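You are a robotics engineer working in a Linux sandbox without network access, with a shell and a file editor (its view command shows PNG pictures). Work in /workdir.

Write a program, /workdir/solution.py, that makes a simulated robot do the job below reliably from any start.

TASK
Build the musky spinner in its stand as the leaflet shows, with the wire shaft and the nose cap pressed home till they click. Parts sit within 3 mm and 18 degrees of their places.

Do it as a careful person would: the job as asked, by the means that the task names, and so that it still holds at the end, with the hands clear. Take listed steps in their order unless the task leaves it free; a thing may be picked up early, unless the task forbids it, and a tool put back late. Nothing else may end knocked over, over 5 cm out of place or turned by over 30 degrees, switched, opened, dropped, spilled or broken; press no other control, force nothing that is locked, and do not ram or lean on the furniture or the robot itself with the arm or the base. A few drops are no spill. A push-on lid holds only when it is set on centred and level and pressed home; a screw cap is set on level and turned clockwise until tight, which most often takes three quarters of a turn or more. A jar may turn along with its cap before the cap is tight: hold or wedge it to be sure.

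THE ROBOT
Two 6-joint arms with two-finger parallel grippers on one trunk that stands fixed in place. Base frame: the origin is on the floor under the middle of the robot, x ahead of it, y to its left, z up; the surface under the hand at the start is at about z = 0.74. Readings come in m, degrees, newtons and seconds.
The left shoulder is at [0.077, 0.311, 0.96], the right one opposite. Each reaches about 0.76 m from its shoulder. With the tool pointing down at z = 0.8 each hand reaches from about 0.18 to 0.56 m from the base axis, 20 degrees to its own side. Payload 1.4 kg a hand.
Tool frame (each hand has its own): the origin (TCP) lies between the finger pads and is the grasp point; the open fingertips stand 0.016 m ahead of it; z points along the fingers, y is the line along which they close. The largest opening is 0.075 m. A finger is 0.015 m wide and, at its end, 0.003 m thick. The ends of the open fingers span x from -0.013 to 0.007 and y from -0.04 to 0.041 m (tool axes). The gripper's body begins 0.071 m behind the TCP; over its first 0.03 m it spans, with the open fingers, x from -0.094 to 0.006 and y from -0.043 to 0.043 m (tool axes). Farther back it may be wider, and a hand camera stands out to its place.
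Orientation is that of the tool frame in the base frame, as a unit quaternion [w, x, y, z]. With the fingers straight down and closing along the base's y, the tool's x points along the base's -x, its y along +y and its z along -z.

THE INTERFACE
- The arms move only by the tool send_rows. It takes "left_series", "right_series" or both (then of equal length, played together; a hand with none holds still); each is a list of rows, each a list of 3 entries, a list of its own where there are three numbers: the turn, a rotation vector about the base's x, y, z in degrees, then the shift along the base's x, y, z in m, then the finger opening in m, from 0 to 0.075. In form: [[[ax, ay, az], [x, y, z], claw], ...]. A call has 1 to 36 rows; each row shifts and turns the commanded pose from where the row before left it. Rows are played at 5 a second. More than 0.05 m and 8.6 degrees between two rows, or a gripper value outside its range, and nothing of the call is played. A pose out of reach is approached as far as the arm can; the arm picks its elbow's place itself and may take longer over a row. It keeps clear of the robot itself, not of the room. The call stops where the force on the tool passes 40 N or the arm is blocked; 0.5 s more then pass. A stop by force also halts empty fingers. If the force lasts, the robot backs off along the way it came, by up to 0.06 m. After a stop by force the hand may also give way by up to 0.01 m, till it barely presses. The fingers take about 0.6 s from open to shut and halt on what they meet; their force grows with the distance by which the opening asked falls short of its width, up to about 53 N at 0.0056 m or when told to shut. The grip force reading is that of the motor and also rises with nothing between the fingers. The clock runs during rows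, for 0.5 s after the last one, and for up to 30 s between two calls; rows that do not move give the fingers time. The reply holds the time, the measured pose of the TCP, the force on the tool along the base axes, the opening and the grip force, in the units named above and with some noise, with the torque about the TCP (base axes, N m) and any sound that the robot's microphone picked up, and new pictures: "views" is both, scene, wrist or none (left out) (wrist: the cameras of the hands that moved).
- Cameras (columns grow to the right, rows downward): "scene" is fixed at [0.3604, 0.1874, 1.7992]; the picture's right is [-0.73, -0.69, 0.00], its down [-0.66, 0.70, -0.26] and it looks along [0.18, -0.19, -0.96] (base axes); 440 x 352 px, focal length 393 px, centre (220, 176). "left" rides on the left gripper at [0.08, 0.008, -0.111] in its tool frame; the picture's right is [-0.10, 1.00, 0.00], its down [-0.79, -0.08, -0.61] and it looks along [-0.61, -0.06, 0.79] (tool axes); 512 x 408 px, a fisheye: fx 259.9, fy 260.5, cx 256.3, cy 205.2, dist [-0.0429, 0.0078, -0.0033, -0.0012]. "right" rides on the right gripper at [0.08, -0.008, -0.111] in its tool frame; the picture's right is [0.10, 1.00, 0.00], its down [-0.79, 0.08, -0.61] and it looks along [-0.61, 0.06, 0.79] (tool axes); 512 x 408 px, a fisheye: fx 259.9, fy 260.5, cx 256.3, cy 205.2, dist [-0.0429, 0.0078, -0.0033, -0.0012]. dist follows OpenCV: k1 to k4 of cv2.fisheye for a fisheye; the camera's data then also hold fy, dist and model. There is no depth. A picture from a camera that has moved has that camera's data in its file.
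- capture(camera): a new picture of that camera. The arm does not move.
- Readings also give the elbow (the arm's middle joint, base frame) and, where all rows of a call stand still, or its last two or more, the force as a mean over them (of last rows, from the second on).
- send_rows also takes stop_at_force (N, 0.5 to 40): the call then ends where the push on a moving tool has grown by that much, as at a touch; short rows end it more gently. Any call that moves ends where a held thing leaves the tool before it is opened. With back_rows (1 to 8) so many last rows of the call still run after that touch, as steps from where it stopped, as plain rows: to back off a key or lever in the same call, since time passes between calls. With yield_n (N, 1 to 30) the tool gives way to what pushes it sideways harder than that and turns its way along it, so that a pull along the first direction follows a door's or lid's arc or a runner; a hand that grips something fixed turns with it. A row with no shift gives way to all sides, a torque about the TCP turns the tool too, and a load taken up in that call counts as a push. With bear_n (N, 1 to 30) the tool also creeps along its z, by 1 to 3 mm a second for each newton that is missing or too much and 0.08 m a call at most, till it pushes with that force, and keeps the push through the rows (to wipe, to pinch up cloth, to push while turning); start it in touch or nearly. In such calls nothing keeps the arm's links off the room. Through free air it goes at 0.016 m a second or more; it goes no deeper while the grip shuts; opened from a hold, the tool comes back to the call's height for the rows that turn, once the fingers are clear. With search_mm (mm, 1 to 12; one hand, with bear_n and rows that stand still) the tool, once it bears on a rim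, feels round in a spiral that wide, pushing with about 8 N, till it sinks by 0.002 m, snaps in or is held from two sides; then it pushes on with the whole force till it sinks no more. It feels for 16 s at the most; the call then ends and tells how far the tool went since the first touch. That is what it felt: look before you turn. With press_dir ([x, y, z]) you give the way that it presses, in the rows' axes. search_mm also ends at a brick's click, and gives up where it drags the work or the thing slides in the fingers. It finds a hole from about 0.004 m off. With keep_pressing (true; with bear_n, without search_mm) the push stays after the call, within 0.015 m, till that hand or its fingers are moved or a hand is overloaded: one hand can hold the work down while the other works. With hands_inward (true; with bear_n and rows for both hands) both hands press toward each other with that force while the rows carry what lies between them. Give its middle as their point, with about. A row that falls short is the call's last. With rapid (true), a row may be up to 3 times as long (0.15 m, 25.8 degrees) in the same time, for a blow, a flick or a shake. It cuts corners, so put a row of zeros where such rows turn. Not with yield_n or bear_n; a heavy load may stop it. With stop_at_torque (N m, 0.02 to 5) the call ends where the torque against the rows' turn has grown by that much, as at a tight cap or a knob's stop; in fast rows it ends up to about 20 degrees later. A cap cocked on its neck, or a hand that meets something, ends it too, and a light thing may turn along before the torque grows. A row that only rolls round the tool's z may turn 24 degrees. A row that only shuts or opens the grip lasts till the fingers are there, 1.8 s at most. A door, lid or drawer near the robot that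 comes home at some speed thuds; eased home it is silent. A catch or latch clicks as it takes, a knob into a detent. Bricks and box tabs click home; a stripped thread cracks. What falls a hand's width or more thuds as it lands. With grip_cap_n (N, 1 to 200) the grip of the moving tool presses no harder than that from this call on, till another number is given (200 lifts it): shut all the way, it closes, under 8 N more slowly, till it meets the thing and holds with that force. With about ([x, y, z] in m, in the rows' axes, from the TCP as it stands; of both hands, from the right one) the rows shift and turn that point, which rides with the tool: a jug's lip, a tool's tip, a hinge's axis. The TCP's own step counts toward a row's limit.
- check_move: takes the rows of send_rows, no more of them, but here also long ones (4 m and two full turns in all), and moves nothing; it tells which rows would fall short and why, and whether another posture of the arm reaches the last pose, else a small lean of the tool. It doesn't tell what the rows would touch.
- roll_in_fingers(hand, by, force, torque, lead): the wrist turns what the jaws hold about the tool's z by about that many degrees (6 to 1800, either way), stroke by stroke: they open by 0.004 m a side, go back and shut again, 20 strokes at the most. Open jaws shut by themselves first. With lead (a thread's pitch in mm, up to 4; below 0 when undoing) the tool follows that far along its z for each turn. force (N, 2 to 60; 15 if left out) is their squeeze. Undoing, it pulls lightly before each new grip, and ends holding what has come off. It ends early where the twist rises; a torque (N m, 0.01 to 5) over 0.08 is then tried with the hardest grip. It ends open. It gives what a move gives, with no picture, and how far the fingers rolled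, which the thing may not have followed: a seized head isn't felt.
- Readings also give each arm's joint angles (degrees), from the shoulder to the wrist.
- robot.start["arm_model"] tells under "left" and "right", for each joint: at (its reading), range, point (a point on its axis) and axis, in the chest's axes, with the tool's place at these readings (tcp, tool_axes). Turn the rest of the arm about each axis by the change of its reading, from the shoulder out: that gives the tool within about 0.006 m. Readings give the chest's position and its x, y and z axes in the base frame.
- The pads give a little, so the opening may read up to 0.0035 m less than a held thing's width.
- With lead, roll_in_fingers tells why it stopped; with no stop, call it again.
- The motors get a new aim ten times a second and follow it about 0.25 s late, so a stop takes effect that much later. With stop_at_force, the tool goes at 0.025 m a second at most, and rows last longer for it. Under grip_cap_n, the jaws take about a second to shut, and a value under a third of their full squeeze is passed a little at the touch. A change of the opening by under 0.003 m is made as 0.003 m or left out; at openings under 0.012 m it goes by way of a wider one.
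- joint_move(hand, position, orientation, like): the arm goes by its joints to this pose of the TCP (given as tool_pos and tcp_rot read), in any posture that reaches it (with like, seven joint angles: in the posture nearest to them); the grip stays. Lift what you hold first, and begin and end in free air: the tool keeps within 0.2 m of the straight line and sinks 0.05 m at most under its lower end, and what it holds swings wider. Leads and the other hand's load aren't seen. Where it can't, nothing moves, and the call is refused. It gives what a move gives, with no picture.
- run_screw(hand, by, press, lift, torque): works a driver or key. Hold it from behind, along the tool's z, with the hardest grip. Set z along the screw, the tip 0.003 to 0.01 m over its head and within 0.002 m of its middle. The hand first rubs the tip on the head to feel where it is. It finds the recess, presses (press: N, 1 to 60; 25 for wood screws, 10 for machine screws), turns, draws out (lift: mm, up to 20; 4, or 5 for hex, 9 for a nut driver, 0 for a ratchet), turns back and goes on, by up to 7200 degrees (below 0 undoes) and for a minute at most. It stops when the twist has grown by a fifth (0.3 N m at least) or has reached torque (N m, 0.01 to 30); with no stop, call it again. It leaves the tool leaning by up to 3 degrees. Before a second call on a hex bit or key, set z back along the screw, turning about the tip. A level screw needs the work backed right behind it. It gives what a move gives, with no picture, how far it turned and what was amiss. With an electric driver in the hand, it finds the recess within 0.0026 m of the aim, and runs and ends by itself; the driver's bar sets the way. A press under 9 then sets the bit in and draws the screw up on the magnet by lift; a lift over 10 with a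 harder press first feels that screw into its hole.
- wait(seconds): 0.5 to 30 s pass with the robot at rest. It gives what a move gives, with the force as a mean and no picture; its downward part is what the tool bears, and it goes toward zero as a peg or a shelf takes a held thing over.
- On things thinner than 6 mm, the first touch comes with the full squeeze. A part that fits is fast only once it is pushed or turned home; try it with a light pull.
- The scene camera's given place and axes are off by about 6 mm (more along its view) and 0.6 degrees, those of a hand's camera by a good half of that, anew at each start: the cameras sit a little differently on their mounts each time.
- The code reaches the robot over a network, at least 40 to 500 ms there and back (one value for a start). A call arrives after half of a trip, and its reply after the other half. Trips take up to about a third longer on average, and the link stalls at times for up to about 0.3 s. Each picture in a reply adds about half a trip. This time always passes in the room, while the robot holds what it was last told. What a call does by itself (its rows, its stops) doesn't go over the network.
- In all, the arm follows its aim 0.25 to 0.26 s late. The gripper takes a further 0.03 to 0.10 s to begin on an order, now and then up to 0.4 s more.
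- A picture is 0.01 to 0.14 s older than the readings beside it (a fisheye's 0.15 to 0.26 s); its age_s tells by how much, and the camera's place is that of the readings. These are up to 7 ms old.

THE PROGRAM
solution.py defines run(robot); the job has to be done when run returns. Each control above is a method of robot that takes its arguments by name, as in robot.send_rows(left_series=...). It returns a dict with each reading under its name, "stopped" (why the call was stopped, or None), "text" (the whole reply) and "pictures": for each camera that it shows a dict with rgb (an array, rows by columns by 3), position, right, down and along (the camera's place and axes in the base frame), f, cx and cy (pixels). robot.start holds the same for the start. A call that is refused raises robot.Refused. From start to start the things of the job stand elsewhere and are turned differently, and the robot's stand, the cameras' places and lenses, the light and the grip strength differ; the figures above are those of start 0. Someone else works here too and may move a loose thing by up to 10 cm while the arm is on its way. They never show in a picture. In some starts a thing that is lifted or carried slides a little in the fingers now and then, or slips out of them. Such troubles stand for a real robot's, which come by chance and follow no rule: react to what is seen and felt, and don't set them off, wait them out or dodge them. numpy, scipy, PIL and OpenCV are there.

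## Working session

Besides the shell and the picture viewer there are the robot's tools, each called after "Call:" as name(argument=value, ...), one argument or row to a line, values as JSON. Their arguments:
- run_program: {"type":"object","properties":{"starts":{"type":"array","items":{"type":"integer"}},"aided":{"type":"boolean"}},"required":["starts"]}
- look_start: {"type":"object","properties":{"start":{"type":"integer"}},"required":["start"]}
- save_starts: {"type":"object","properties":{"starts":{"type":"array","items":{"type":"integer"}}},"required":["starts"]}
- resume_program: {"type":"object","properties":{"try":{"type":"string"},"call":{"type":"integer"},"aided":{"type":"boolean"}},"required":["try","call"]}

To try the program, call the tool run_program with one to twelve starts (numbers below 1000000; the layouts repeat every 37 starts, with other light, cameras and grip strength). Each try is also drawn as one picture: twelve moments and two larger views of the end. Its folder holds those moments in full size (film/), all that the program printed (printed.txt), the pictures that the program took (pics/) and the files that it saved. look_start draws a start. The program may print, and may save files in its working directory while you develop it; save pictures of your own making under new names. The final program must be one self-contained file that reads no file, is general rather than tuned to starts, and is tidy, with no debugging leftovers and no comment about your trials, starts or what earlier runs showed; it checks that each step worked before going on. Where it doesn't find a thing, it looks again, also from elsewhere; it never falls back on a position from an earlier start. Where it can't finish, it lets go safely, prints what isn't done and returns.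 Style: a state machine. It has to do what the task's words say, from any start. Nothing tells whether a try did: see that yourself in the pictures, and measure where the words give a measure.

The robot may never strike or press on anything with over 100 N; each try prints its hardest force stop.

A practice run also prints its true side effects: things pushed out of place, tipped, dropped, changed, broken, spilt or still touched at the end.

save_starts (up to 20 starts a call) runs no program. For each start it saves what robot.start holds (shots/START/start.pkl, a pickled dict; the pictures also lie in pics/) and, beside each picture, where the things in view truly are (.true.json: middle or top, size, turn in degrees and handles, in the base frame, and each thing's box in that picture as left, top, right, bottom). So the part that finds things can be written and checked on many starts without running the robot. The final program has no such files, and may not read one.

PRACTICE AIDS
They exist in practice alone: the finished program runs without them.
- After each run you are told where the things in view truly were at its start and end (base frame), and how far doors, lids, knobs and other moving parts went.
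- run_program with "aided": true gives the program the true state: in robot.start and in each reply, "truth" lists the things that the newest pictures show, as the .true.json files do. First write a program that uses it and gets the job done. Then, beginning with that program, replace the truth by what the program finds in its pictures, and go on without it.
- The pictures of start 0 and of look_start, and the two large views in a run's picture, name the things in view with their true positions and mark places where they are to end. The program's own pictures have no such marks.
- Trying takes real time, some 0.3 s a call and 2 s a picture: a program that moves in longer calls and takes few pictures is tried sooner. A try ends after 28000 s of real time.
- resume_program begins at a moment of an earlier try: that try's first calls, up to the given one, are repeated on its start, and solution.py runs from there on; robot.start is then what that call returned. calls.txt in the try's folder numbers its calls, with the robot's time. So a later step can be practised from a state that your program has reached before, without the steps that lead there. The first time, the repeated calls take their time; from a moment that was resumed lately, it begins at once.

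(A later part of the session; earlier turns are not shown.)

```bash
cd /workdir && cat src/a_geom.py src/b_shapes.py
```

```text
"""Builds a musky spinner on its stand with two arms and their hand cameras."""
import contextlib
import copy
import functools
import heapq
import itertools
import math
import operator
import re

import cv2
import numpy as np
from scipy.spatial import ConvexHull, cKDTree
from scipy.spatial.transform import Rotation

cv2.setNumThreads(1)
MM = 1e-3
DEG = math.pi / 180
UP = np.array([0.0, 0.0, 1.0])
first = operator.itemgetter(0)


# ---------------------------------------------------------------- geometry

def unit(v):
    v = np.asarray(v, float)
    return v / (np.linalg.norm(v, axis=-1, keepdims=True) + 1e-12)


def cross(a, b):
    a, b = np.asarray(a, float), np.asarray(b, float)
    return a[..., [1, 2, 0]] * b[..., [2, 0, 1]] - a[..., [2, 0, 1]] * b[..., [1, 2, 0]]


def rot(v):
    """Rotation matrix of a rotation vector."""
    return cv2.Rodrigues(np.array(v, float))[0]


def rotvec(R):
    """Rotation vector of a rotation matrix."""
    v = 0.5 * np.array([R[2, 1] - R[1, 2], R[0, 2] - R[2, 0], R[1, 0] - R[0, 1]])
    s, c = math.sqrt(v @ v), 0.5 * (R[0, 0] + R[1, 1] + R[2, 2] - 1)
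    if c < -0.9:
        return Rotation.from_matrix(R).as_rotvec()
    return v * (math.atan2(s, c) / s) if s > 1e-9 else v


def pose(p=(0, 0, 0), R=None):
    T = np.eye(4)
    T[:3, 3] = p
    if R is not None:
        T[:3, :3] = R
    return T


def inverse(T):
    return pose(-T[:3, :3].T @ T[:3, 3], T[:3, :3].T)


def apply(T, X):
    return np.asarray(X, float) @ T[:3, :3].T + T[:3, 3]


def shifted(T, d):
    return pose(T[:3, 3] + d, T[:3, :3])


def backed(T, distance):
    """A tool's pose, drawn back along its fingers."""
    return shifted(T, -distance * T[:3, 2])


def nudged(T, d):
    """T shifted by d[:3] and turned about its own origin by d[3:], both in world axes."""
    return pose(T[:3, 3] + d[:3], rot(d[3:]) @ T[:3, :3])


def difference(A, B):
    """The nudge that takes pose B to pose A."""
    return np.concatenate([A[:3, 3] - B[:3, 3], rotvec(A[:3, :3] @ B[:3, :3].T)])


def yawed(angle):
    return rot([0, 0, angle])


def yaw_of(v):
    return math.atan2(v[1], v[0])


def wrap(angle, period=2 * math.pi):
    return (angle + period / 2) % period - period / 2


def angle_between(a, b):
    return math.acos(np.clip(unit(a) @ unit(b), -1, 1))


def turn_onto(a, b):
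    """The smallest rotation that takes direction a to direction b."""
    return rot(unit(cross(a, b)) * angle_between(a, b))


def tool_axes(heading, pitch, roll=0.0):
    """Fingers leaning from straight down toward the heading by the pitch; the camera is behind."""
    return yawed(heading) @ rot([0, -pitch, 0]) @ np.diag([-1.0, 1.0, -1.0]) @ yawed(roll)


class Chain:
    """Kinematics of one arm."""
    REST = np.radians([0, 0, 90, 0, 90, 0])
    LOW = np.radians([-140, -60, 31, -84, 6, -114])
    HIGH = np.radians([165, 114, 171, 84, 174, 114])

    def __init__(self, side):
        y = 0.3 * side
        self.side = side
        self.points = np.array([[.06, y, .96], [.08, y, .96], [.08, y, 1.224],
                                [.325, y, 1.284], [.399, y, 1.3235], [.4343, y, 1.284]])
        self.axes = np.array([[0, 0, -side], [0, 1, 0], [0, 1, 0],
                              [0, 1, 0], [0, 0, side], [-side, 0, 0]], float)
        self.tool = pose([.5654, y, 1.24], [[0, 0, 1], [0, 1, 0], [-1, 0, 0]])

    def links(self, q):
        """The tool's pose, a point on each joint's axis, and the axes."""
        R, t = np.eye(3), np.zeros(3)
        points, axes = np.empty((6, 3)), np.empty((6, 3))
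        for j in range(6):
            points[j], axes[j] = R @ self.points[j] + t, R @ self.axes[j]
            R = R @ rot(self.axes[j] * (q[j] - self.REST[j]))
            t = points[j] - R @ self.points[j]
        return pose(t, R) @ self.tool, points, axes

    def forward(self, q):
        return self.links(q)[0]

    def jacobian(self, q):
        T, points, axes = self.links(q)
        return T, np.vstack([cross(axes, T[:3, 3] - points).T, axes.T])

    def bearing(self, p):
        """Heading from the shoulder to a point."""
        return yaw_of(np.asarray(p)[:2] - self.points[0, :2])

    def strain(self, q):
        """A cost that grows as the joints near the ends of their ranges."""
        return float((((2 * q - self.LOW - self.HIGH) / (self.HIGH - self.LOW)) ** 4).sum())

    def solve(self, T, q=None, slack=0.0):
        """Joint angles that put the tool at T, or None."""
        if q is None:
            q = np.array([-self.side * self.bearing(T[:3, 3]), .5, 1.6, .6, 1.57, 0])
        weight = np.array([1, 1, 1, .2, .2, .2])
        last = np.inf
        for step in range(40):
            now, J = self.jacobian(q)
            error, J = difference(T, now) * weight, J * weight[:, None]
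            size = math.sqrt(error @ error)
            if size < 1e-5:
                return q
            if step > 8 and size > 0.97 * last:
                break
            last = size
            d = np.linalg.solve(J.T @ J + 1e-5 * np.eye(6), J.T @ error)
            q = np.clip(q + d * min(1, 0.5 / np.abs(d).max()), self.LOW - slack, self.HIGH + slack)
        return None


# ---------------------------------------------------------------- shapes (sizes in mm)

class Piece:
    """A convex solid given by points on it, or a wire or an edge given by points along it.

    A piece without a colour only hides others. zone tells which points of its outline can be trusted."""

    def __init__(self, points, colour, kind='solid', zone=None):
        self.points = np.asarray(points, float) * MM
        self.colour, self.kind, self.zone = colour, kind, zone

    def skin(self):
        """Points a few millimetres apart all over the piece."""
        if self.kind != 'solid':
            return self.points
        step = np.clip(np.ptp(self.points, axis=0).max() / 8, 3 * MM, 12 * MM)
        cloud = []
        for a, b, c in self.points[ConvexHull(self.points).simplices]:
            n = int(2 * max(np.linalg.norm(b - a), np.linalg.norm(c - a), np.linalg.norm(c - b)) / step) + 1
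            cloud += [a + (b - a) * i / n + (c - a) * j / n for i in range(n + 1) for j in range(n + 1 - i)]
        cloud = np.array(cloud)
        cloud = cloud[np.argsort(-np.linalg.norm(cloud - cloud.mean(0), axis=1))]
        return cloud[np.unique(np.floor(cloud / step), axis=0, return_index=True)[1]]

    def faces(self):
        return np.unique(ConvexHull(self.points).equations.round(5), axis=0)

    def placed(self, T):
        return Piece(apply(T, self.points) / MM, self.colour, self.kind)

    def distance(self, X):
        """A lower bound of the distances of points from this solid."""
        return (self.faces[:, :3] @ X.T + self.faces[:, 3:]).max(0)

    def meets(self, eye, rays):
        """How far each ray from the eye goes before it meets this solid; infinite where it misses."""
        slope = rays @ self.faces[:, :3].T + 1e-12
        t = -(self.faces[:, :3] @ eye + self.faces[:, 3]) / slope
        enter, leave = np.where(slope < 0, t, 0).max(1), np.where(slope > 0, t, np.inf).min(1)
        return np.where(enter < leave, enter, np.inf)


def gap_to(solids, X):
    return min(solid.distance(X).min() for solid in solids)


def turned(profile, colour, at=(0, 0), sides=24):
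    """A solid of revolution about z; the profile lists (radius, height)."""
    a = np.arange(sides) * 2 * math.pi / sides
    grow = 2 / (1 + math.cos(math.pi / sides))
    rings = [np.column_stack([at[0] + grow * r * np.cos(a), at[1] + grow * r * np.sin(a), np.full(sides, z)])
             for r, z in profile]
    return Piece(np.vstack(rings), colour)


def box(x, y, z, colour):
    return Piece(list(itertools.product(x, y, z)), colour)


def near_tips(X):
    return X[:, 2] > -0.028


FINGER = [[(7, .2, 13.7), (-4.5, 0, 13.7), (7, 2.7, 13.7), (-4.4, 2.7, 13.7)],
          [(7.1, .3, -9.4), (-24.9, .6, -9.4), (6.4, 7.1, -9.4), (-24.7, 7.1, -9.4)],
          [(7.1, 2, -40), (-52.6, 2.8, -40), (7.5, 17.2, -40), (-52, 17.2, -40)],
          [(7.5, 1, -68), (-80, 1, -68), (7.5, 30, -68), (-80, 30, -68), (7.5, 28, -54), (-60, 28, -54)]]
FINGER_PIECES = [Piece(a + b, None) for a, b in zip(FINGER, FINGER[1:])]
PALM = box((-94, 8), (-46, 46), (-102, -63), None)
HAND_PIECES = [PALM, box((-78, -10), (-34, 34), (-145, -102), None), box((-10, 80), (-13, 13), (-126, -110), None)]
ROBOT = [box((-200, 160), (-170, 170), (500, 1030), None), box((-200, 170), (-400, 400), (500, 890), None),
         *(turned([(68, 890), (68, 1030)], None, (60, y), 12) for y in (300, -300))]
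LIMB, WIDE = 56 * MM, 75 * MM
PAD = np.array([2.0, 0.0, 8.2]) * MM


def gripper(opening):
    """The fingers and the palm in the tool's frame."""
    pieces = [PALM]
    for side, (k, piece) in itertools.product((1, -1), enumerate(FINGER_PIECES)):
        points = (piece.points + [0, opening / 2, 0]) * [1, side, 1] / MM
        pieces.append(Piece(points, 'black' if k < 2 else None, zone=near_tips))
    return pieces


def bead(colour):
    return [turned([(r, 6 + side * z) for r, z in ((3.8, 6), (5.6, 4), (6.5, 2), (6.8, 0)) for side in (1, -1)],
                   colour)]


def twin_spoon(length, width, colour):
    """A hub with its foot at the origin and two blades that hang from it in the xz plane."""
    pieces = [turned([(5.4, 0), (6, .6), (6, 15.4), (5.4, 16)], 'steel')]
    a, flare = np.arange(32)[:, None] * math.pi / 16, 34.2 * DEG
    for side in (1, -1):
        along = np.array([side * math.sin(flare), 0, -math.cos(flare)])
        normal = np.array([side * math.cos(flare), 0, math.sin(flare)])
        rim = np.cos(a) * along * length / 2 + np.sin(a) * [0, width / 2, 0]
        middle = np.array([side * 8.1, 0, 2.2]) + along * length / 2
        pieces.append(Piece(np.vstack([middle + rim, middle + .7 * rim + .8 * normal,
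                                       middle + .7 * rim - .8 * normal]), colour))
    return pieces


def peg(place, radius, height):
    """A wooden peg with a pin on top."""
    return [turned([(radius, .6), (radius, height)], 'wood', place),
            turned([(1, height), (1, height + 6.5)], None, place, sides=4)]


class Design:
    """What is known of a part before it is seen. Its origin is at its foot, z along its bore.

    pinch: the height at which it is gripped, and its width there. seat: its place in the kit, if it has one.
    rests: its tilts at rest, in degrees. leans: the angles between the fingers and its bore that suit it best."""

    def __init__(self, name, pieces, height, pinch, seat=None, rests=(0, 90), leans=(42, 50, 34, 58), weight=0.0):
        self.name, self.pieces, self.rests, self.weight = name, pieces, rests, weight
        self.height, self.pinch_height, self.width = height * MM, pinch[0] * MM, pinch[1] * MM
        self.seat = None if seat is None else np.array(seat) * MM
        self.leans = leans + tuple(a for a in (66, 74, 82, 90, 25, 100, 12, 110, 0) if a not in leans)
        self.bladed, self.tiny = 'spoon' in name, 'bead' in name
        self.colour = pieces[self.bladed].colour
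        self.mark = np.vstack([piece.points for piece in pieces if piece.colour == self.colour])
        self.points = np.vstack([piece.points for piece in pieces])
        self.small = np.ptp(self.points, axis=0).max() < 30 * MM


WIRE_LENGTH = 201 * MM
STAND = Design('stand', [turned([(11.8, 16), (11.8, 61.3), (11.1, 62)], 'brass'),
                         turned([(54.4, 0), (54.4, 15), (53.4, 16)], 'black', sides=48)], 62, (50, 24),
               rests=(0,), leans=(30, 20, 40, 48), weight=8.5)
SHAFT = Design('wire shaft', [turned([(7.6, 0), (7.6, 10.5), (6.6, 11.5)], 'red'),
                              turned([(3.4, -12), (3.4, 0)], 'steel'), turned([(3.4, -18.5), (3.4, -12)], None),
                              Piece([(0, 0, z) for z in np.linspace(14, WIRE_LENGTH / MM, 48)], 'steel', 'wire')],
               11.5, (9.5, 16), (90, 125, 24.5), rests=(88,), leans=(58, 62, 55))
SKIRT = Design('skirt', [turned([(14.5, 0), (16.6, 3), (15.4, 15), (12, 27), (7.6, 38)], 'orange'),
                         turned([(7, 38), (7, 47.3), (6.3, 48)], 'black')],
               48, (45.5, 14), rests=(0, 100), leans=(57, 50, 42, 34))
BULLET = Design('bullet weight', [turned([(7.2, 0), (7.8, 1), (7.8, 9), (7.3, 14), (6.2, 18), (4.3, 22)], 'purple')],
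                22, (10.5, 16), (-90, 130, 14), leans=(57, 50, 42, 34))
BODY = Design('brass body', [turned([(4.1, 0), (5.6, 4), (6.7, 9), (7, 18), (6.6, 22), (4.9, 26)], 'brass')],
              26, (15, 14), (-70, 200, 14))
FIRST_RED = Design('first red bead', bead('red'), 12, (6.5, 14), (-100, -130, 14), leans=(50, 42, 34))
SECOND_RED = Design('second red bead', bead('red'), 12, (6.5, 14), (-30, -200, 14))
GREEN = Design('green bead', bead('green'), 12, (6.5, 14), (-100, -200, 14))
WHITE = Design('white bead', bead('white'), 12, (6.5, 14), (-30, -130, 14))
LARGE_SPOON = Design('large twin spoon', twin_spoon(46.3, 32.4, 'brass'), 16, (12, 12), rests=(0, 110))
SMALL_SPOON = Design('small twin spoon', twin_spoon(34.1, 24.6, 'silver'), 16, (12, 12), rests=(104, 0))
NOSE = Design('nose cap', [turned([(6, 0), (6.7, .7), (6.9, 13.3), (4.2, 18.2)], 'black'),
                           turned([(3, 18.2), (4.5, 22), (2, 26)], None, sides=8)], 26, (10.5, 14), (-10, 140, 14))
PRESSED = (SHAFT, NOSE)
LEAFLET = [SHAFT, SKIRT, BULLET, FIRST_RED, BODY, GREEN, LARGE_SPOON, WHITE, SECOND_RED, SMALL_SPOON, NOSE]

# The kit's board gives the frame of the work: its top's middle is the origin, x leads away from the robot.
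BOARD = np.array([170, 280]) * MM
TABLE = -9 * MM
RIM = np.array([(-169.8, -279.7, -.9), (169.2, -279.7, -.9), (169.2, 279.8, -.9), (-169.8, 279.8, -.9)]) * MM
PEGS = sum((peg(d.seat[:2] / MM, 4.3, 14) for d in LEAFLET[2:] if d.seat is not None),
           peg((100, -100), 4.3, 34.5) + peg((90, -210), 4.3, 44) + peg((95, 222.3), 7.4, 7.5)
           + [box((73, 107), (108, 142), (0, 24.5), 'wood')])
LABEL = np.array([(-165.4, -80.3, .2), (-150.7, -80.3, .2), (-150.7, 80.3, .2), (-165.4, 80.3, .2)]) * MM
FIELD = np.array([(-185, -292, -9), (225, -292, -9), (225, 292, -9), (-185, 292, -9)]) * MM
# Room left for what stands beside and behind the board.
KEEP_OUT = [box((-200, 200), (297, 700), (-20, 75), None), box((-200, 200), (325, 700), (-20, 130), None),
            box((-160, 160), (-700, -298), (-20, 56), None), box((240, 600), (-400, 400), (-20, 300), None)]


def ground(X):
    """The height of the board or the table under points."""
    return np.where((np.abs(np.asarray(X)[..., :2]) < BOARD).all(-1), 0.0, TABLE)


def board_edges(eye):
    """The edges of the board's label, and those of the board that show against the table from there."""
    def sides(corners):
        return list(zip(corners, np.roll(corners, -1, 0)))

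    rim = [(a, b) for a, b in sides(RIM) if (eye - a) @ cross(b - a, UP) < 0]
    return [Piece(np.linspace(a, b, 22)[1:-1] / MM, 'board', 'edge') for a, b in rim + sides(LABEL)]
```

```bash
cd /workdir && cat src/c_vision.py
```

```text
# ---------------------------------------------------------------- fitting shapes to pictures

class Frame:
    """A pose that a fit may change. spread: how far, as shifts and turns in the given axes."""

    def __init__(self, T, spread=(0,) * 6, axes=None):
        self.T = np.array(T, float)
        self.loosen(spread, axes)

    def loosen(self, spread, axes=None):
        self.prior = self.T.copy()
        basis = np.kron(np.eye(2), np.eye(3) if axes is None else axes) * np.asarray(spread, float)
        self.basis = basis[:, np.asarray(spread) > 0]
        self.x = np.zeros(self.basis.shape[1])
        self.information = np.eye(len(self.x))
        return self

    def step(self, dx):
        self.x = self.x + dx
        self.T = nudged(self.prior, self.basis @ self.x)

    @property
    def p(self):
        return self.T[:3, 3]


class Body(Frame):
    """A rigid thing made of convex pieces."""

    def __init__(self, pieces, T, spread=(0,) * 6, axes=None, weight=1.0):
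        super().__init__(T, spread, axes)
        self.pieces, self.weight = pieces, weight


class View(Frame):
    """A fisheye picture and the pose of its camera."""

    def __init__(self, picture, T, spread=(0,) * 6):
        super().__init__(T, spread)
        self.focal = np.array([picture['f'], picture.get('fy', picture['f'])], float)
        self.centre = np.array([picture['cx'], picture['cy']], float)
        self.lens = picture['dist']
        rgb = np.asarray(picture['rgb'], np.float32)
        rgb = rgb * (100 / np.percentile(rgb[::4, ::4].mean(2), 75))
        self.image = cv2.GaussianBlur(rgb, (0, 0), 0.6)
        self.height, self.width = rgb.shape[:2]
        step = np.linalg.norm(self.image[40:-40:3, 92:-90:3] - self.image[40:-40:3, 90:-92:3], axis=2)
        self.grain = max(1.0, float(np.median(step)))
        self.own = []
        self.tensor = None

    def bend(self, angle):
        a, k = np.minimum(angle, 1.3) ** 2, self.lens
        return 1 + a * (k[0] + a * (k[1] + a * (k[2] + a * k[3])))

    def pixels(self, Y):
        """Pixels of points given in the camera's frame."""
        r = np.hypot(Y[..., 0], Y[..., 1]) + 1e-12
        angle = np.arctan2(r, Y[..., 2])
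        return Y[..., :2] * (angle * self.bend(angle) / r)[..., None] * self.focal + self.centre

    def project(self, X):
        return self.pixels((np.asarray(X, float) - self.p) @ self.T[:3, :3])

    def trace(self, corners):
        """The whole pixels along a closed figure with these corners."""
        X = np.vstack([np.linspace(a, b, 25) for a, b in zip(corners, np.roll(corners, -1, 0))])
        return np.round(self.project(X)).astype(np.int32)

    def directions(self, uv):
        """Directions of pixels in the camera's frame."""
        x = (np.asarray(uv, float) - self.centre) / self.focal
        r = np.hypot(x[..., 0], x[..., 1]) + 1e-12
        angle = r
        for _ in range(6):
            angle = r / self.bend(angle)
        return np.concatenate([x * (np.sin(angle) / r)[..., None], np.cos(angle)[..., None]], -1)

    def rays(self, uv):
        return self.directions(uv) @ self.T[:3, :3].T

    def inside(self, uv, margin=3):
        d = uv - self.centre
        return ((uv[..., 0] > margin) & (uv[..., 0] < self.width - 1 - margin)
                & (uv[..., 1] > margin) & (uv[..., 1] < self.height - 1 - margin)
                & (np.hypot(d[..., 0], d[..., 1]) < 0.96 * self.focal[0] - margin))

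    def sample(self, uv, image=None):
        image = self.image if image is None else image
        grid = np.asarray(uv, np.float32)
        flat = grid.reshape(-1, grid.shape[-2], 2)
        out = cv2.remap(image, flat, None, cv2.INTER_LINEAR, borderMode=cv2.BORDER_REPLICATE)
        return out.reshape(grid.shape[:-1] + image.shape[2:])

    def own_outlines(self):
        found = [Outline(self, body, piece, 8.0) for body in self.own for piece in body.pieces]
        return [o for o in found if len(o.X)]

    def edge_support(self, uv, normal):
        """From 0 to 1: how clearly the picture has an edge with that normal at these pixels."""
        if self.tensor is None:
            gx, gy = (cv2.Sobel(self.image, cv2.CV_32F, i, 1 - i, scale=0.25) for i in (1, 0))
            self.tensor = np.dstack([(gx * gx).sum(2), (gx * gy).sum(2), (gy * gy).sum(2)])
        J = self.sample(uv, self.tensor)
        nx, ny = normal[..., 0], normal[..., 1]
        across = J[..., 0] * nx * nx + 2 * J[..., 1] * nx * ny + J[..., 2] * ny * ny
        strength = np.sqrt(np.maximum(0, across - 2 * (J[..., 0] + J[..., 2] - across)))
        return strength / (strength + 5 * self.grain)


class Outline:
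    """Points along the silhouette of one piece in one view."""

    def __init__(self, view, body, piece, spacing):
        self.body, self.piece = body, piece
        M = inverse(view.T) @ body.T
        Y = apply(M, piece.points)
        middle = Y.mean(0)
        self.X = np.zeros((0, 3))
        if Y[:, 2].max() < 0.01:
            return
        if piece.kind == 'solid':
            along = unit(middle)
            side = unit(cross(along, [0.3, 1.0, 0.1]))
            flat = Y @ np.array([side, cross(along, side)]).T / np.maximum(Y @ along, 1e-3)[:, None]
            order = cv2.convexHull(flat.astype(np.float32), returnPoints=False)[:, 0]
            order = np.append(order, order[0])
        else:
            order = np.arange(len(Y))
        corners, rays = piece.points[order], unit(Y[order])
        length = np.append(0, np.cumsum(np.linalg.norm(np.diff(rays, axis=0), axis=1))) * view.focal[0]
        count = int(np.clip(length[-1] / spacing, 6, 120))
        s = (np.arange(2 * count + 1) / (2 * count)) * length[-1]
        X = np.column_stack([np.interp(s, length, corners[:, i]) for i in range(3)])
        Y = apply(M, X)
        uv = view.pixels(Y)
        tangent = unit(uv[2::2] - uv[:-2:2])
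        self.polygon, self.X, self.uv = uv.astype(np.float32), X[1::2], uv[1::2]
        self.low, self.high = uv.min(0), uv.max(0)
        self.depth, self.camera = np.linalg.norm(Y[1::2], axis=1), inverse(M)
        self.normal = np.column_stack([tangent[:, 1], -tangent[:, 0]])
        self.usable = view.inside(self.uv) & (piece.kind == 'solid' or Y[1::2, 2] > 0.01)
        if piece.zone is not None:
            self.usable &= piece.zone(self.X)

    def meets(self, rays):
        """How far rays, given in the camera's frame, go before they meet the piece."""
        return self.piece.meets(self.camera[:3, 3], rays @ self.camera[:3, :3].T)


def outlines(view, bodies, spacing=2.5):
    """The silhouettes of the bodies, with the hidden stretches marked as not usable."""
    found = [Outline(view, body, piece, spacing) for body in bodies + view.own for piece in body.pieces]
    found = [o for o in found if len(o.X) and view.inside(o.uv, -30).any()]
    solids = [o for o in found if o.piece.kind == 'solid']
    low, high = np.array([o.low for o in solids]) - 4, np.array([o.high for o in solids]) + 4
    for o in found:
        o.usable &= o.body.weight > 0 and o.piece.colour is not None
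        if not solids or not o.usable.any():
            continue
        gap = (3.5 if o.piece.kind == 'wire' else 1.6) * o.normal
        rays = view.directions(np.stack([o.uv + gap, o.uv - gap])).reshape(-1, 3)
        for k in np.flatnonzero(((low < o.high) & (high > o.low)).all(1)):
            if solids[k] is not o:
                outside, inside = solids[k].meets(rays).reshape(2, -1)
                if solids[k].piece.colour == o.piece.colour:
                    o.usable &= np.isinf(outside)
                o.usable &= np.minimum(outside, inside) > o.depth - 1 * MM
    return [o for o in found if o.usable.any()]


def ridge_profile(profile):
    """How much each sample differs from both its neighbours 3 pixels away (samples every half pixel)."""
    before, after = profile[:, 6:-6] - profile[:, :-12], profile[:, 6:-6] - profile[:, 12:]
    return np.maximum(0, np.linalg.norm(before + after, axis=2) - np.linalg.norm(before - after, axis=2)) / 2


def find_edges(view, o, reach):
    """For each usable point of an outline: the offset of the nearest clear edge, and its strength."""
    uv, normal = o.uv[o.usable], o.normal[o.usable]
    pad = 3.0 if o.piece.kind == 'wire' else 0.75
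    s = np.arange(-reach - 0.5 - pad, reach + 0.51 + pad, 0.5)
    points = uv[:, None] + normal[:, None] * s[:, None]
    along = 0.7 * normal[:, None, ::-1] * [1, -1]
    profile = (view.sample(points + along) + view.sample(points - along)) / 2
    if o.piece.kind == 'wire':
        strength, s = ridge_profile(profile), s[6:-6]
    else:
        strength, s = np.linalg.norm(profile[:, 3:] - profile[:, :-3], axis=2), s[:-3] + 0.75
    a, b, c = strength[:, :-2], strength[:, 1:-1], strength[:, 2:]
    score = ((b >= a) & (b > c)) * b / (b + 6 * view.grain) * np.exp(-0.5 * (s[1:-1] / (0.8 * reach)) ** 2)
    rows, best = np.arange(len(uv)), score.argmax(1)
    a, b, c = a[rows, best], b[rows, best], c[rows, best]
    offset = s[1:-1][best] + 0.25 * (a - c) / np.minimum(a - 2 * b + c, -1e-6)
    clear = (score[rows, best] > 0) * np.clip(b / view.grain / 2.5 - 0.6, 0, 1)
    return np.clip(offset, -reach - 1, reach + 1), clear


def fit(views, bodies, reaches=(5, 3, 2, 1.5)):
    """Moves the loose views and bodies till the silhouettes lie on the pictures' edges.

    Sets body.seen: for each view, the numbers of outline points that are in sight and that match."""
    frames = [f for f in views + bodies + [b for v in views for b in v.own] if len(f.x)]
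    ends = np.cumsum([0] + [len(f.x) for f in frames])
    slot = {id(f): slice(a, b) for f, a, b in zip(frames, ends, ends[1:])}
    for reach in reaches:
        planes = []
        for view in views:
            for o in outlines(view, bodies):
                offset, clear = find_edges(view, o, reach)
                normal = o.normal[o.usable]
                uv = o.uv[o.usable] + normal * offset[:, None]
                plane = unit(cross(view.directions(uv), view.directions(uv + normal[:, ::-1] * [1, -1])))
                planes.append((view, o.body, o.X[o.usable], plane, clear))
        scale = max(0.45, 0.3 * reach)
        for _ in range(3):
            H = np.eye(ends[-1])
            g = np.concatenate([f.x for f in frames] + [[]])
            for body in bodies + [b for v in views for b in v.own]:
                body.seen = np.zeros((len(views), 2))
            for view, body, X, plane, clear in planes:
                W = apply(body.T, X)
                arm = W - view.p
                slope = plane @ view.T[:3, :3].T * (view.focal[0] / np.linalg.norm(arm, axis=1))[:, None]
                miss = (slope * arm).sum(1)
                body.seen[views.index(view)] += len(X), (clear * (np.abs(miss) < 1)).sum()
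                weight = body.weight * clear / (1 + (miss / scale) ** 2) ** 2 / (2 * scale) ** 2
                J = np.zeros((len(X), ends[-1]))
                if len(body.x):
                    J[:, slot[id(body)]] = np.hstack([slope, cross(W - body.p, slope)]) @ body.basis
                if len(view.x):
                    J[:, slot[id(view)]] = -np.hstack([slope, cross(arm, slope)]) @ view.basis
                H += J.T @ (J * weight[:, None])
                g += J.T @ (weight * miss)
            if not frames:
                return
            dx = -np.linalg.solve(H, g)
            for f in frames:
                f.step(dx[slot[id(f)]])
    covariance = np.linalg.inv(H)
    for f in frames:
        f.information = np.linalg.inv(covariance[slot[id(f)], slot[id(f)]])


def match(body, view=slice(None)):
    """The share of a fitted body's visible outline that lies on edges."""
    total, good = body.seen[view].reshape(-1, 2).sum(0)
    return good / max(total, 12)


def best_shift(view, bodies, reach, others=()):
    """The picture shift, up to the reach in pixels, that best lays the bodies' outlines on edges."""
    found = [o for o in outlines(view, list(bodies) + list(others), 3.5) if o.body in bodies
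             and o.piece.kind != 'wire']
    if not found:
        return np.zeros(2), 0.0
    uv = np.vstack([o.uv[o.usable] for o in found])
    normal = np.vstack([o.normal[o.usable] for o in found])
    steps = np.arange(-round(reach), round(reach) + 1)
    shifts = np.array(list(itertools.product(steps, steps)), float)
    score = view.edge_support(uv + shifts[:, None], normal).mean(1)
    best = np.argmax(score * (1 - 0.15 * (shifts ** 2).sum(1) / reach ** 2))
    return shifts[best], float(score[best])


def slide(view, frame, bodies, point, reach, others=()):
    """Coarse fit: moves the frame, a body or the view, so that the bodies round the point meet the picture."""
    shift, score = best_shift(view, bodies, reach, others)
    ray = view.rays(view.project(point) + shift)
    across = np.eye(3) - np.outer(ray, ray)
    J = across @ np.hstack([np.eye(3), cross(np.eye(3), point - frame.p).T]) @ frame.basis
    wanted = across @ (point - view.p)
    frame.step(np.linalg.lstsq(J, wanted if frame is view else -wanted, rcond=1e-3)[0])
    return score


def sweep(views, bodies, offsets, others=()):
    """For each offset of the bodies: how well their outlines lie on the edges of the views."""
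    total, count = np.zeros(len(offsets)), np.full(len(offsets), 15.0)
    for view in views:
        found = [o for o in outlines(view, bodies + list(others), 4.0) if o.body in bodies]
        if found:
            uv = view.project(np.vstack([apply(o.body.T, o.X[o.usable]) for o in found]) + offsets[:, None])
            seen = view.inside(uv)
            total += (view.edge_support(uv, np.vstack([o.normal[o.usable] for o in found])) * seen).sum(1)
            count += seen.sum(1)
    return total / count


def support(view, body, others):
    """From 0 to 1: how well the visible outline of a body lies on the edges of a view."""
    found = [o for o in outlines(view, [body] + others, 1.5) if o.body is body]
    edges = [view.edge_support(o.uv[o.usable], o.normal[o.usable]) for o in found]
    return sum(e.sum() for e in edges) / (8 + sum(len(e) for e in edges))


def grid(reach, step):
    """Level offsets out to the reach."""
    s = np.arange(-round(reach / step), round(reach / step) + 1) * step
    return np.array([(x, y, 0.0) for x in s for y in s if math.hypot(x, y) <= reach + 1e-9])


def sphere(count):
    """Directions spread evenly all round."""
    k = np.arange(count)
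    z, a = 1 - (2 * k + 1) / count, k * math.pi * (3 - math.sqrt(5))
    return np.column_stack([np.sqrt(1 - z * z) * np.cos(a), np.sqrt(1 - z * z) * np.sin(a), z])


def bore_evidence(view, centre, radius, axes, others):
    """For each direction of a bead's bore: how well the small hole on top and the funnel below explain dark spots."""
    normals = sphere(1200)
    facing = normals @ unit(view.p - centre)
    X = centre + radius * normals
    seen = (facing > 0.4) & view.inside(view.project(X))
    rays = unit(apply(inverse(view.T), X))
    for o in (Outline(view, body, piece, 8.0) for body in others + view.own for piece in body.pieces):
        if len(o.X) and o.piece.kind == 'solid':
            seen &= o.meets(rays) > np.linalg.norm(centre - view.p) - radius
    if seen.sum() < 100:
        return np.zeros(len(axes))
    normals, facing = normals[seen], facing[seen]
    light = np.log(view.sample(view.project(X[seen])).max(1) + 5)
    terms = np.column_stack([np.ones(len(normals))] + [normals[:, i] * normals[:, j] for i in range(3) for j in range(i + 1)]
                            + list(normals.T))
    weight = facing
    for _ in range(6):
        dark = terms @ np.linalg.lstsq(terms * weight[:, None], light * weight, rcond=1e-3)[0] - light
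        weight = facing / (1 + (dark / 0.06) ** 2)
    along = axes @ normals.T
    spots = (along > math.cos(15 * DEG)) | (along < -math.cos(27 * DEG))
    return spots @ (facing * (np.clip(dark, 0, 0.25) - 0.06))
```

```bash
cd /workdir && cat src/d_hand.py
```

```text
# ---------------------------------------------------------------- one arm

class Trouble(Exception):
    """A step did not work out; the state machine decides what to try next."""


class NoWay(Trouble):
    """An arm has no clear way to where it should go, or has fallen short of it."""


class Hand:
    """An arm with its gripper and camera. Poses are true ones, in the frame of the board."""
    # Errors between readings and truth: joint zeros, place of the shoulder, tool, sag, gear play.
    USUAL = np.concatenate([np.zeros(10), [-0.7 * DEG], np.zeros(7), np.radians([.04, .05, .25, -.11, -.03, -.035])])
    SPREAD = np.concatenate([np.radians([4, 1, 1, 3, 3, 3]), [.04, .04, .003], np.radians([.5, .5, .01]),
                             [.0007] * 3, np.radians([.15] * 3), np.radians([.02, .03, .15, .03, .02, .02])])
    PLAY = 0.125 * DEG
    FRICTION = np.radians([.1, .24, .14, .14, .06, .05])
    STIFFNESS = np.array([80.0, 80.0, 80.0, 10.0, 10.0, 10.0])

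    def __init__(self, robot, name):
        self.robot, self.name = robot, name
        self.side = 1 if name == 'left' else -1
        self.chain = Chain(self.side)
        self.frame = pose()
        self.errors, self.drift = self.USUAL.copy(), pose()
        self.q, self.play = None, np.zeros(6)
        self.load, self.way = np.zeros(6), np.zeros(6)
        self.read(robot.start)
        self.aim, self.claw = self.q.copy(), WIDE
        self.mount = inverse(self.chain.forward(self.q)) @ self.camera_as_read(robot.start['pictures'][name])
        self.held, self.burden, self.clicked = None, 0.0, False

    @staticmethod
    def camera_as_read(picture):
        U, _, V = np.linalg.svd(np.array([picture['right'], picture['down'], picture['along']], float).T)
        return pose(picture['position'], U @ V)

    def read(self, reply):
        """Takes the joint angles from a reply, sharpened by the finer readings of the tool's pose."""
        w, x, y, z = reply[self.name + '_tcp_rot']
        tool = pose(reply[self.name + '_tool_pos'], Rotation.from_quat([x, y, z, w]).as_matrix())
        q = np.radians(np.delete(reply[self.name + '_joint angles'], 2))
        T, J = self.chain.jacobian(q)
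        weight = np.repeat([5.0, 0.7], 3)
        q = q + np.linalg.lstsq(np.vstack([J * weight[:, None], np.eye(6)]),
                                np.append(difference(tool, T) * weight, np.zeros(6)), rcond=None)[0]
        self.pass_through(q)
        self.opening = reply[self.name + '_opening']
        self.force = np.array(reply[self.name + '_wrist_force'])

    def pass_through(self, q):
        if self.q is not None:
            self.play = np.clip(self.play + (q - self.q) / self.PLAY, -1, 1)
        self.q = q

    # -- from readings to truth and back

    def bent(self, q, play, errors):
        """The true joint angles at these readings."""
        T, points, axes = self.chain.links(q)
        masses = np.array([1.5, 1.0, 0.45, 0.4, 0.6])
        centres = np.vstack([(points[1:5] + points[2:]) / 2, apply(T, [-0.04, 0, -0.09])])
        outward = cross(axes[1], UP)
        torque = [9.81 * masses[j - 1:] @ ((centres[j - 1:] - points[j]) @ outward) for j in (1, 2, 3)]
        true = q + errors[:6]
        true[1:4] += errors[18:21] * torque
        true[[0, 4, 5]] += errors[21:] * play[[0, 4, 5]]
        return true

    def base(self, errors):
        shoulder = self.chain.points[0]
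        return self.drift @ self.frame @ nudged(pose(shoulder), errors[6:12]) @ pose(-shoulder)

    def tool_at(self, q, play=None, errors=None):
        errors = self.errors if errors is None else errors
        true = self.bent(q, self.play if play is None else play, errors)
        return self.base(errors) @ self.chain.forward(true) @ nudged(pose(), errors[12:18])

    @property
    def T(self):
        return self.tool_at(self.q)

    @property
    def pads(self):
        return apply(self.T, PAD)

    @property
    def shoulder(self):
        return apply(self.base(self.errors), self.chain.points[0])

    def bearing(self, point):
        return yaw_of(point - self.shoulder)

    def span(self, points):
        """The level distance of points from the shoulder."""
        return np.linalg.norm((points - self.shoulder)[..., :2], axis=-1)

    @staticmethod
    def shortfall(q):
        """How much nearer the shoulder the tool may truly be than the readings tell; it grows with the stretch."""
        return 0.35 * MM / math.sin(max(q[2] - 14 * DEG, 18 * DEG) / 2) ** 2

    def solve(self, T, near=None, slack=0.0):
        """The readings at which the tool is truly at T, or None."""
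        goal = inverse(self.base(self.errors)) @ T @ inverse(nudged(pose(), self.errors[12:18]))
        true = self.chain.solve(goal, None if near is None else near + self.errors[:6], slack)
        if true is None:
            return None
        q = true - self.errors[:6]
        q = q + true - self.bent(q, self.play, self.errors)
        room = 3 * DEG + slack
        return q if ((q > Chain.LOW - room) & (q < Chain.HIGH + room)).all() else None

    def calibrate(self, misses, rounds=3):
        """Fits the errors so that misses(errors), in standard deviations, become small."""
        for _ in range(rounds):
            r = misses(self.errors)
            J = np.array([misses(self.errors + 1e-3 * d) - r for d in np.diag(self.SPREAD)]).T / 1e-3
            x, dx = (self.errors - self.USUAL) / self.SPREAD, np.zeros(len(self.SPREAD))
            for k in range(5):
                w = 1 / (1 + ((r + J @ dx) / 2.5) ** 2) if k else np.ones(len(r))
                dx = -np.linalg.solve(J.T @ (J * w[:, None]) + np.eye(len(x)), J.T @ (w * r) + x)
            self.errors = self.errors + dx * self.SPREAD

    # -- moving

    def give(self, force, q):
        """How far the joints' aims have to lead for the pads to exert this force."""
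        T, J = self.chain.jacobian(q + self.errors[:6])
        return J.T @ np.append(force, cross(T[:3, :3] @ PAD, force)) / self.STIFFNESS

    def lead(self, q):
        """How far the aims lead the joints there, for their load, their friction and what the hand carries."""
        return self.load + self.way * self.FRICTION + self.give(self.burden * UP, q)

    def rows(self, aims):
        poses = [self.chain.forward(q) for q in [self.aim] + list(aims)]
        places = np.round([T[:3, 3] - poses[0][:3, 3] for T in poses], 4)
        return [[np.degrees(difference(b, a)[3:]).tolist(), step.tolist(), float(self.claw)]
                for a, b, step in zip(poses, poses[1:], np.diff(places, axis=0))]

    def play_rows(self, aims, hold=0, picture=False, opening=None, **options):
        """Leads the joints' aims through these angles, a row each, and reads where the arm has got to.

        hold: so many still rows follow. opening: the fingers go to it in those."""
        rows, hold = self.rows(aims), max(hold, 3 * picture)
        if opening not in (None, self.claw):
            self.claw, hold = opening, 6
        rows += [[[0, 0, 0], [0, 0, 0], float(self.claw)]] * hold
        lag = self.lead(self.q) - self.way * self.FRICTION
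        for aim in aims[:-2]:
            self.pass_through(np.clip(self.q, aim - lag - self.FRICTION, aim - lag + self.FRICTION))
        for k in range(0, len(rows), 36):
            views = 'wrist' if picture and k + 36 >= len(rows) else 'none'
            try:
                reply = self.robot.send_rows(**{self.name + '_series': rows[k:k + 36]}, views=views, **options)
            except self.robot.Refused as refusal:
                reply = dict(self.robot.wait(seconds=0.5), stopped=str(refusal))
            self.clicked |= re.search('heard:.*(snap|click)', reply['text']) is not None
            if reply['stopped'] or 'out of reach' in reply['text']:
                self.read(self.robot.wait(seconds=0.5))
                self.aim, self.load = self.q, -self.give(self.burden * UP, self.q)
                raise Trouble(reply['stopped']) if reply['stopped'] else NoWay(f'the {self.name} arm falls short')
        self.read(reply)
        self.aim = aims[-1] if len(aims) else self.aim
        return reply

    def drive(self, path, free=True, **options):
        """Makes the joints follow a path. free: the tool touches nothing, so where they end tells their load."""
        start, aims = self.q, []
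        for last, q in zip([start] + path, path):
            self.way = np.clip(self.way + (q - last) / (0.25 * DEG), -1, 1)
            aims.append(q + self.lead(q))
        reply = self.play_rows(aims, **options)
        if free:
            trust = 0.9 if np.abs(self.q - start).max() > 5 * DEG else 0.55
            self.load = self.load + trust * (self.aim - self.q - self.lead(self.q))
            if np.abs(self.load).max() > 3 * DEG and not self.burden:
                self.aim, self.load = self.q + self.way * self.FRICTION, np.zeros(6)
        return reply

    def bear(self, weight):
        """Takes up a weight that rests in the fingers, or gives it back to its support, without moving it."""
        change, self.burden = self.give((weight - self.burden) * UP, self.q), weight
        if change.any():
            self.play_rows([self.aim + change * share for share in np.linspace(0.1, 1, 10)], hold=2)

    def follow(self, corners, speed=0.03, **options):
        """Goes through joint angles on straight lines of the joints, easing in and out of each."""
        path, last = [], self.q
        for q in corners:
            mid = self.chain.forward((last + q) / 2)
            span = np.abs(difference(self.chain.forward(q), mid)) + np.abs(difference(mid, self.chain.forward(last)))
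            n = math.ceil(max(np.linalg.norm(span[:3]) / speed, np.linalg.norm(span[3:]) / (5 * DEG),
                              np.abs(q - last).max() / (6 * DEG), 0.5) + 1)
            s = np.arange(1, n + 1) / n
            path += [last + (q - last) * t for t in s - 0.25 * np.sin(2 * math.pi * s) / (2 * math.pi)]
            last = q
        return self.drive(path, **options)

    def line(self, T, step):
        """Joint angles along the straight way of the tool to T."""
        start = self.T
        d = difference(T, start)
        n = math.ceil(max(np.linalg.norm(d[:3]) / step, np.linalg.norm(d[3:]) / (3 * DEG), 1e-3))
        path = [self.q]
        for k in range(1, n + 1):
            path.append(self.solve(nudged(start, d * k / n), path[-1], slack=3 * DEG))
            if path[-1] is None:
                raise Trouble(f'the {self.name} arm cannot reach')
        return path[1:]

    def glide(self, T, step=0.006, **options):
        return self.drive(self.line(T, step), **options)

    def settle(self, T, within=1 * MM):
        """Goes to T, and corrects till the pads are that near to their place; it does not force its way."""
        miss = np.inf
        for _ in range(3):
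            self.glide(T, 0.003)
            last, miss = miss, np.linalg.norm(self.pads - apply(T, PAD))
            if miss < within:
                break
            if miss > max(4 * MM, 0.8 * last):
                self.relax()
                raise Trouble(f'something is in the way of the {self.name} hand')

    def relax(self):
        """Takes the joints' aims back to where the joints are."""
        self.load, self.way = np.zeros(6), np.zeros(6)
        self.play_rows([self.q + self.lead(self.q)], hold=2)

    def sway(self, shifts):
        """Leads the aim through shifts from where it is, and tells where the pads are then."""
        rest, J = self.aim, self.chain.jacobian(self.aim)[1]
        self.play_rows([rest + np.linalg.solve(J, np.append(d, [0, 0, 0])) for d in shifts], hold=2)
        return self.pads

    def stir(self, radius):
        """Leads the aim twice round a level circle, and back to its middle."""
        self.sway([yawed(k * 50 * DEG) @ [radius, 0, 0] for k in range(15)] + [np.zeros(3)])

    def strength(self, q):
        """How hard the pads can push down from these joint angles before the aims come too near the robot."""
        push, hull = self.give(-UP, q), self.hull(self.opening)
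        for force in range(32, 8, -2):
            aim = q + force * push
            if (np.clip(aim, Chain.LOW, Chain.HIGH) == aim).all() and gap_to(
                    ROBOT, apply(self.chain.forward(aim), hull)) > 4 * MM:
                return force
        return 8

    def stroke(self, T, force):
        """From resting at T, pushes straight down with a force and eases off again; tells the force reached."""
        q = self.line(T, 1.0)[-1]
        rest, push = q + self.lead(q), self.give(-UP, q)
        aims = [rest + f * push for f in range(0, force + 1, 4)]
        verdict = self.robot.check_move(**{self.name + '_series': self.rows(aims + [aims[-1] + push])})
        short = re.search(r'fall short: row (\d+)', verdict['text'])
        aims = aims[:max(1, int(short[1]) - 2)] if short else aims
        self.play_rows(aims + aims[::-1], hold=1)
        return 4 * (len(aims) - 1)

    def grip(self, opening, force=200, **options):
        self.claw = float(np.clip(opening, 0, WIDE))
        return self.play_rows([], hold=3, grip_cap_n=force, **options)

    # -- seeing

    def view(self, reply=None):
        """The hand camera's picture from a reply, or a new one, at the pose that the readings give."""
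        if reply is None or self.name not in reply['pictures']:
            reply = self.robot.capture(camera=self.name)
        view = View(reply['pictures'][self.name], self.T @ self.mount)
        view.hand, view.q, view.play, view.tool = self, self.q, self.play, self.T
        view.own = [Body(gripper(self.opening), self.T, weight=0)]
        return view

    def find_mount(self):
        """Places the camera on the gripper by the outlines of the open fingers."""
        picture, fits = self.robot.capture(camera=self.name)['pictures'][self.name], []
        for nearer in np.arange(-12, 13, 3) * MM:
            view = View(picture, backed(self.mount, -nearer), [3 * MM] * 3 + [0.25 * DEG] * 3)
            fingers = Body(gripper(self.opening), pose())
            slide(view, view, [fingers], np.zeros(3), 18)
            fit([view], [fingers], (6, 4, 3))
            view.prior, view.x = self.mount, np.linalg.solve(view.basis, difference(view.T, self.mount))
            fit([view], [fingers], (3, 2, 1.5))
            fits.append((match(fingers), view.T))
        quality, mount = max(fits, key=first)
        if quality > 0.8:
            self.mount = mount
        return quality > 0.8

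    # -- room

    def bones(self, q):
        """The joints of the arm from the shoulder to the gripper, and the tool's pose."""
        T, points, _ = self.chain.links(q + self.errors[:6])
        base = self.base(self.errors)
        return apply(base, points[1:]), base @ T

    def camera_box(self):
        return apply(self.mount, [0, 0, -0.01])

    def hull(self, opening):
        """Points on the gripper and its camera, in the tool's frame."""
        finger = np.vstack([p.skin for p in FINGER_PIECES]) + [0, opening / 2, 0]
        ball = self.camera_box() + 0.018 * unit([d for d in itertools.product((-1, 0, 1), repeat=3) if any(d)])
        return np.vstack([finger, finger * [1, -1, 1], ball] + [p.skin for p in HAND_PIECES])

    def cloud(self, q=None, opening=None):
        """Points on the whole arm, for the other one to keep clear of."""
        joints, T = self.bones(self.q if q is None else q)
        spine = np.vstack([np.linspace(a, b, 7) for a, b in zip(joints, joints[1:])])
        flesh = spine[:, None] + LIMB * np.vstack([np.eye(3), -np.eye(3)])
        return np.vstack([flesh.reshape(-1, 3), apply(T, self.hull(self.opening if opening is None else opening))])


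class Room:
    """Distances between one arm and a cloud of points, the ground and what stands round the board."""
    LEVERS = np.array([.55, .55, .45, .27, .2, .14])

    def __init__(self, hand, points, opening, cargo=None, floor=-1.0):
        self.hand, self.points, self.opening, self.cargo, self.floor = hand, points, opening, cargo, floor
        self.hull, self.to_robot = hand.hull(opening), inverse(hand.base(hand.errors))

    def of_tool(self, T, ease=0.0):
        """ease: so much is added to the distances of the fingertips, which are placed more exactly."""
        local = apply(inverse(T), self.points)
        local = local[(np.abs(local - [0, 0, -0.06]) < [0.14, 0.11, 0.125]).all(1)]
        gaps = [0.05]
        if len(local):
            folded = np.column_stack([local[:, 0], np.abs(local[:, 1]) - self.opening / 2, local[:, 2]])
            gaps += [piece.distance(folded).min() + ease * share for piece, share in zip(FINGER_PIECES, (1, 1, 0.5))]
            gaps += [piece.distance(local).min() for piece in HAND_PIECES]
            gaps.append(np.linalg.norm(local - self.hand.camera_box(), axis=1).min() - 0.018)
        X = apply(T, self.hull) + UP * ease * (self.hull[:, 2:] > -0.012)
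        if self.cargo is not None:
            load = apply(T, self.cargo)
            near = self.points[((self.points > load.min(0) - 0.03) & (self.points < load.max(0) + 0.03)).all(1)]
            if len(near):
                gaps.append(cKDTree(load).query(near)[0].min() - 2 * MM)
            X = np.vstack([X, load])
        gaps.append((X[:, 2] - np.maximum(ground(X), self.floor)).min())
        return min(gaps + [gap_to(KEEP_OUT, X), gap_to(ROBOT, apply(self.to_robot, X))])

    def of_arm(self, q, ease=0.0):
        joints, T = self.hand.bones(q)
        as_read = apply(self.hand.chain.forward(q), self.hull)
        gap = min(self.of_tool(T, ease), joints[:, 2].min() - 0.05, gap_to(ROBOT, as_read))
        high = self.points[self.points[:, 2] > joints[:, 2].min() - 0.1]
        if len(high):
            for a, b in zip(joints, joints[1:]):
                t = np.clip((high - a) @ (b - a) / ((b - a) @ (b - a)), 0, 1)
                gap = min(gap, np.linalg.norm(high - a - t[:, None] * (b - a), axis=1).min() - LIMB)
        return gap

    def passable(self, a, b, margins, most):
        """Whether the straight line of the joints from a to b keeps clear; the margins hold at its ends."""
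        length = np.abs(b - a) @ self.LEVERS
        s = 0.0
        while s < length:
            needed = min(most, margins[0] + 4 * most * s, margins[1] + 4 * most * (length - s))
            gap = self.of_arm(a + (b - a) * s / length)
            if gap < needed:
                return False
            s += max(gap, 0.012)
        return True

    def route(self, goal, thorough=False):
        """Corners of a clear way of the joints to the goal, with as wide a berth as can be had; or None."""
        hand = self.hand
        nodes = [hand.q, goal]
        for q, (up, back) in itertools.product(nodes[:2], ((.04, 0), (.1, 0), (0, .06), (.06, .1), (.16, .12))):
            T = hand.tool_at(q)
            nodes.append(hand.solve(shifted(T, up * UP - back * unit((T[:3, 3] - hand.shoulder) * [1, 1, 0])), q))
        nodes += [hand.solve(backed(hand.tool_at(q), 0.07), q) for q in nodes[:2]]
        for swing, posture in itertools.product((-15, 10, 35), ((-5, 105, 45), (15, 70, 20), (-25, 110, 40))):
            nodes.append(np.radians([swing, *posture, 90, 0]))
        way = self.shortest(nodes, 0.022) or self.shortest(nodes, 0.01)
        if way is None and thorough:
            scatter = np.random.default_rng(0).normal(size=(40, 6)) * np.linspace(0.01, 0.06, 40)[:, None]
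            nodes += [np.clip(q + d / self.LEVERS, Chain.LOW, Chain.HIGH) for q in nodes[:2] for d in scatter]
            way = self.shortest(nodes, 0.008)
        return way

    def shortest(self, nodes, most):
        """The shortest way from the first node to the second that keeps that far from things where it can."""
        nodes = [q for q in nodes if q is not None]
        margins = [self.of_arm(q) - 2 * MM for q in nodes]

        def length(a, b):
            return np.linalg.norm((nodes[a] - nodes[b]) * self.LEVERS)

        queue, done = [(0.0, 0.0, [0])], set()
        while queue:
            _, cost, way = heapq.heappop(queue)
            here = way[-1]
            if here in done or (len(way) > 1 and not self.passable(
                    nodes[way[-2]], nodes[here], (margins[way[-2]], margins[here]), most)):
                continue
            if here == 1:
                return [nodes[k] for k in way[1:]]
            done.add(here)
            for k in range(1, len(nodes)):
                if k not in done and (k == 1 or margins[k] > most / 2):
                    further = cost + length(here, k) + 0.03
                    heapq.heappush(queue, (further + length(k, 1), further, way + [k]))
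        return None
```

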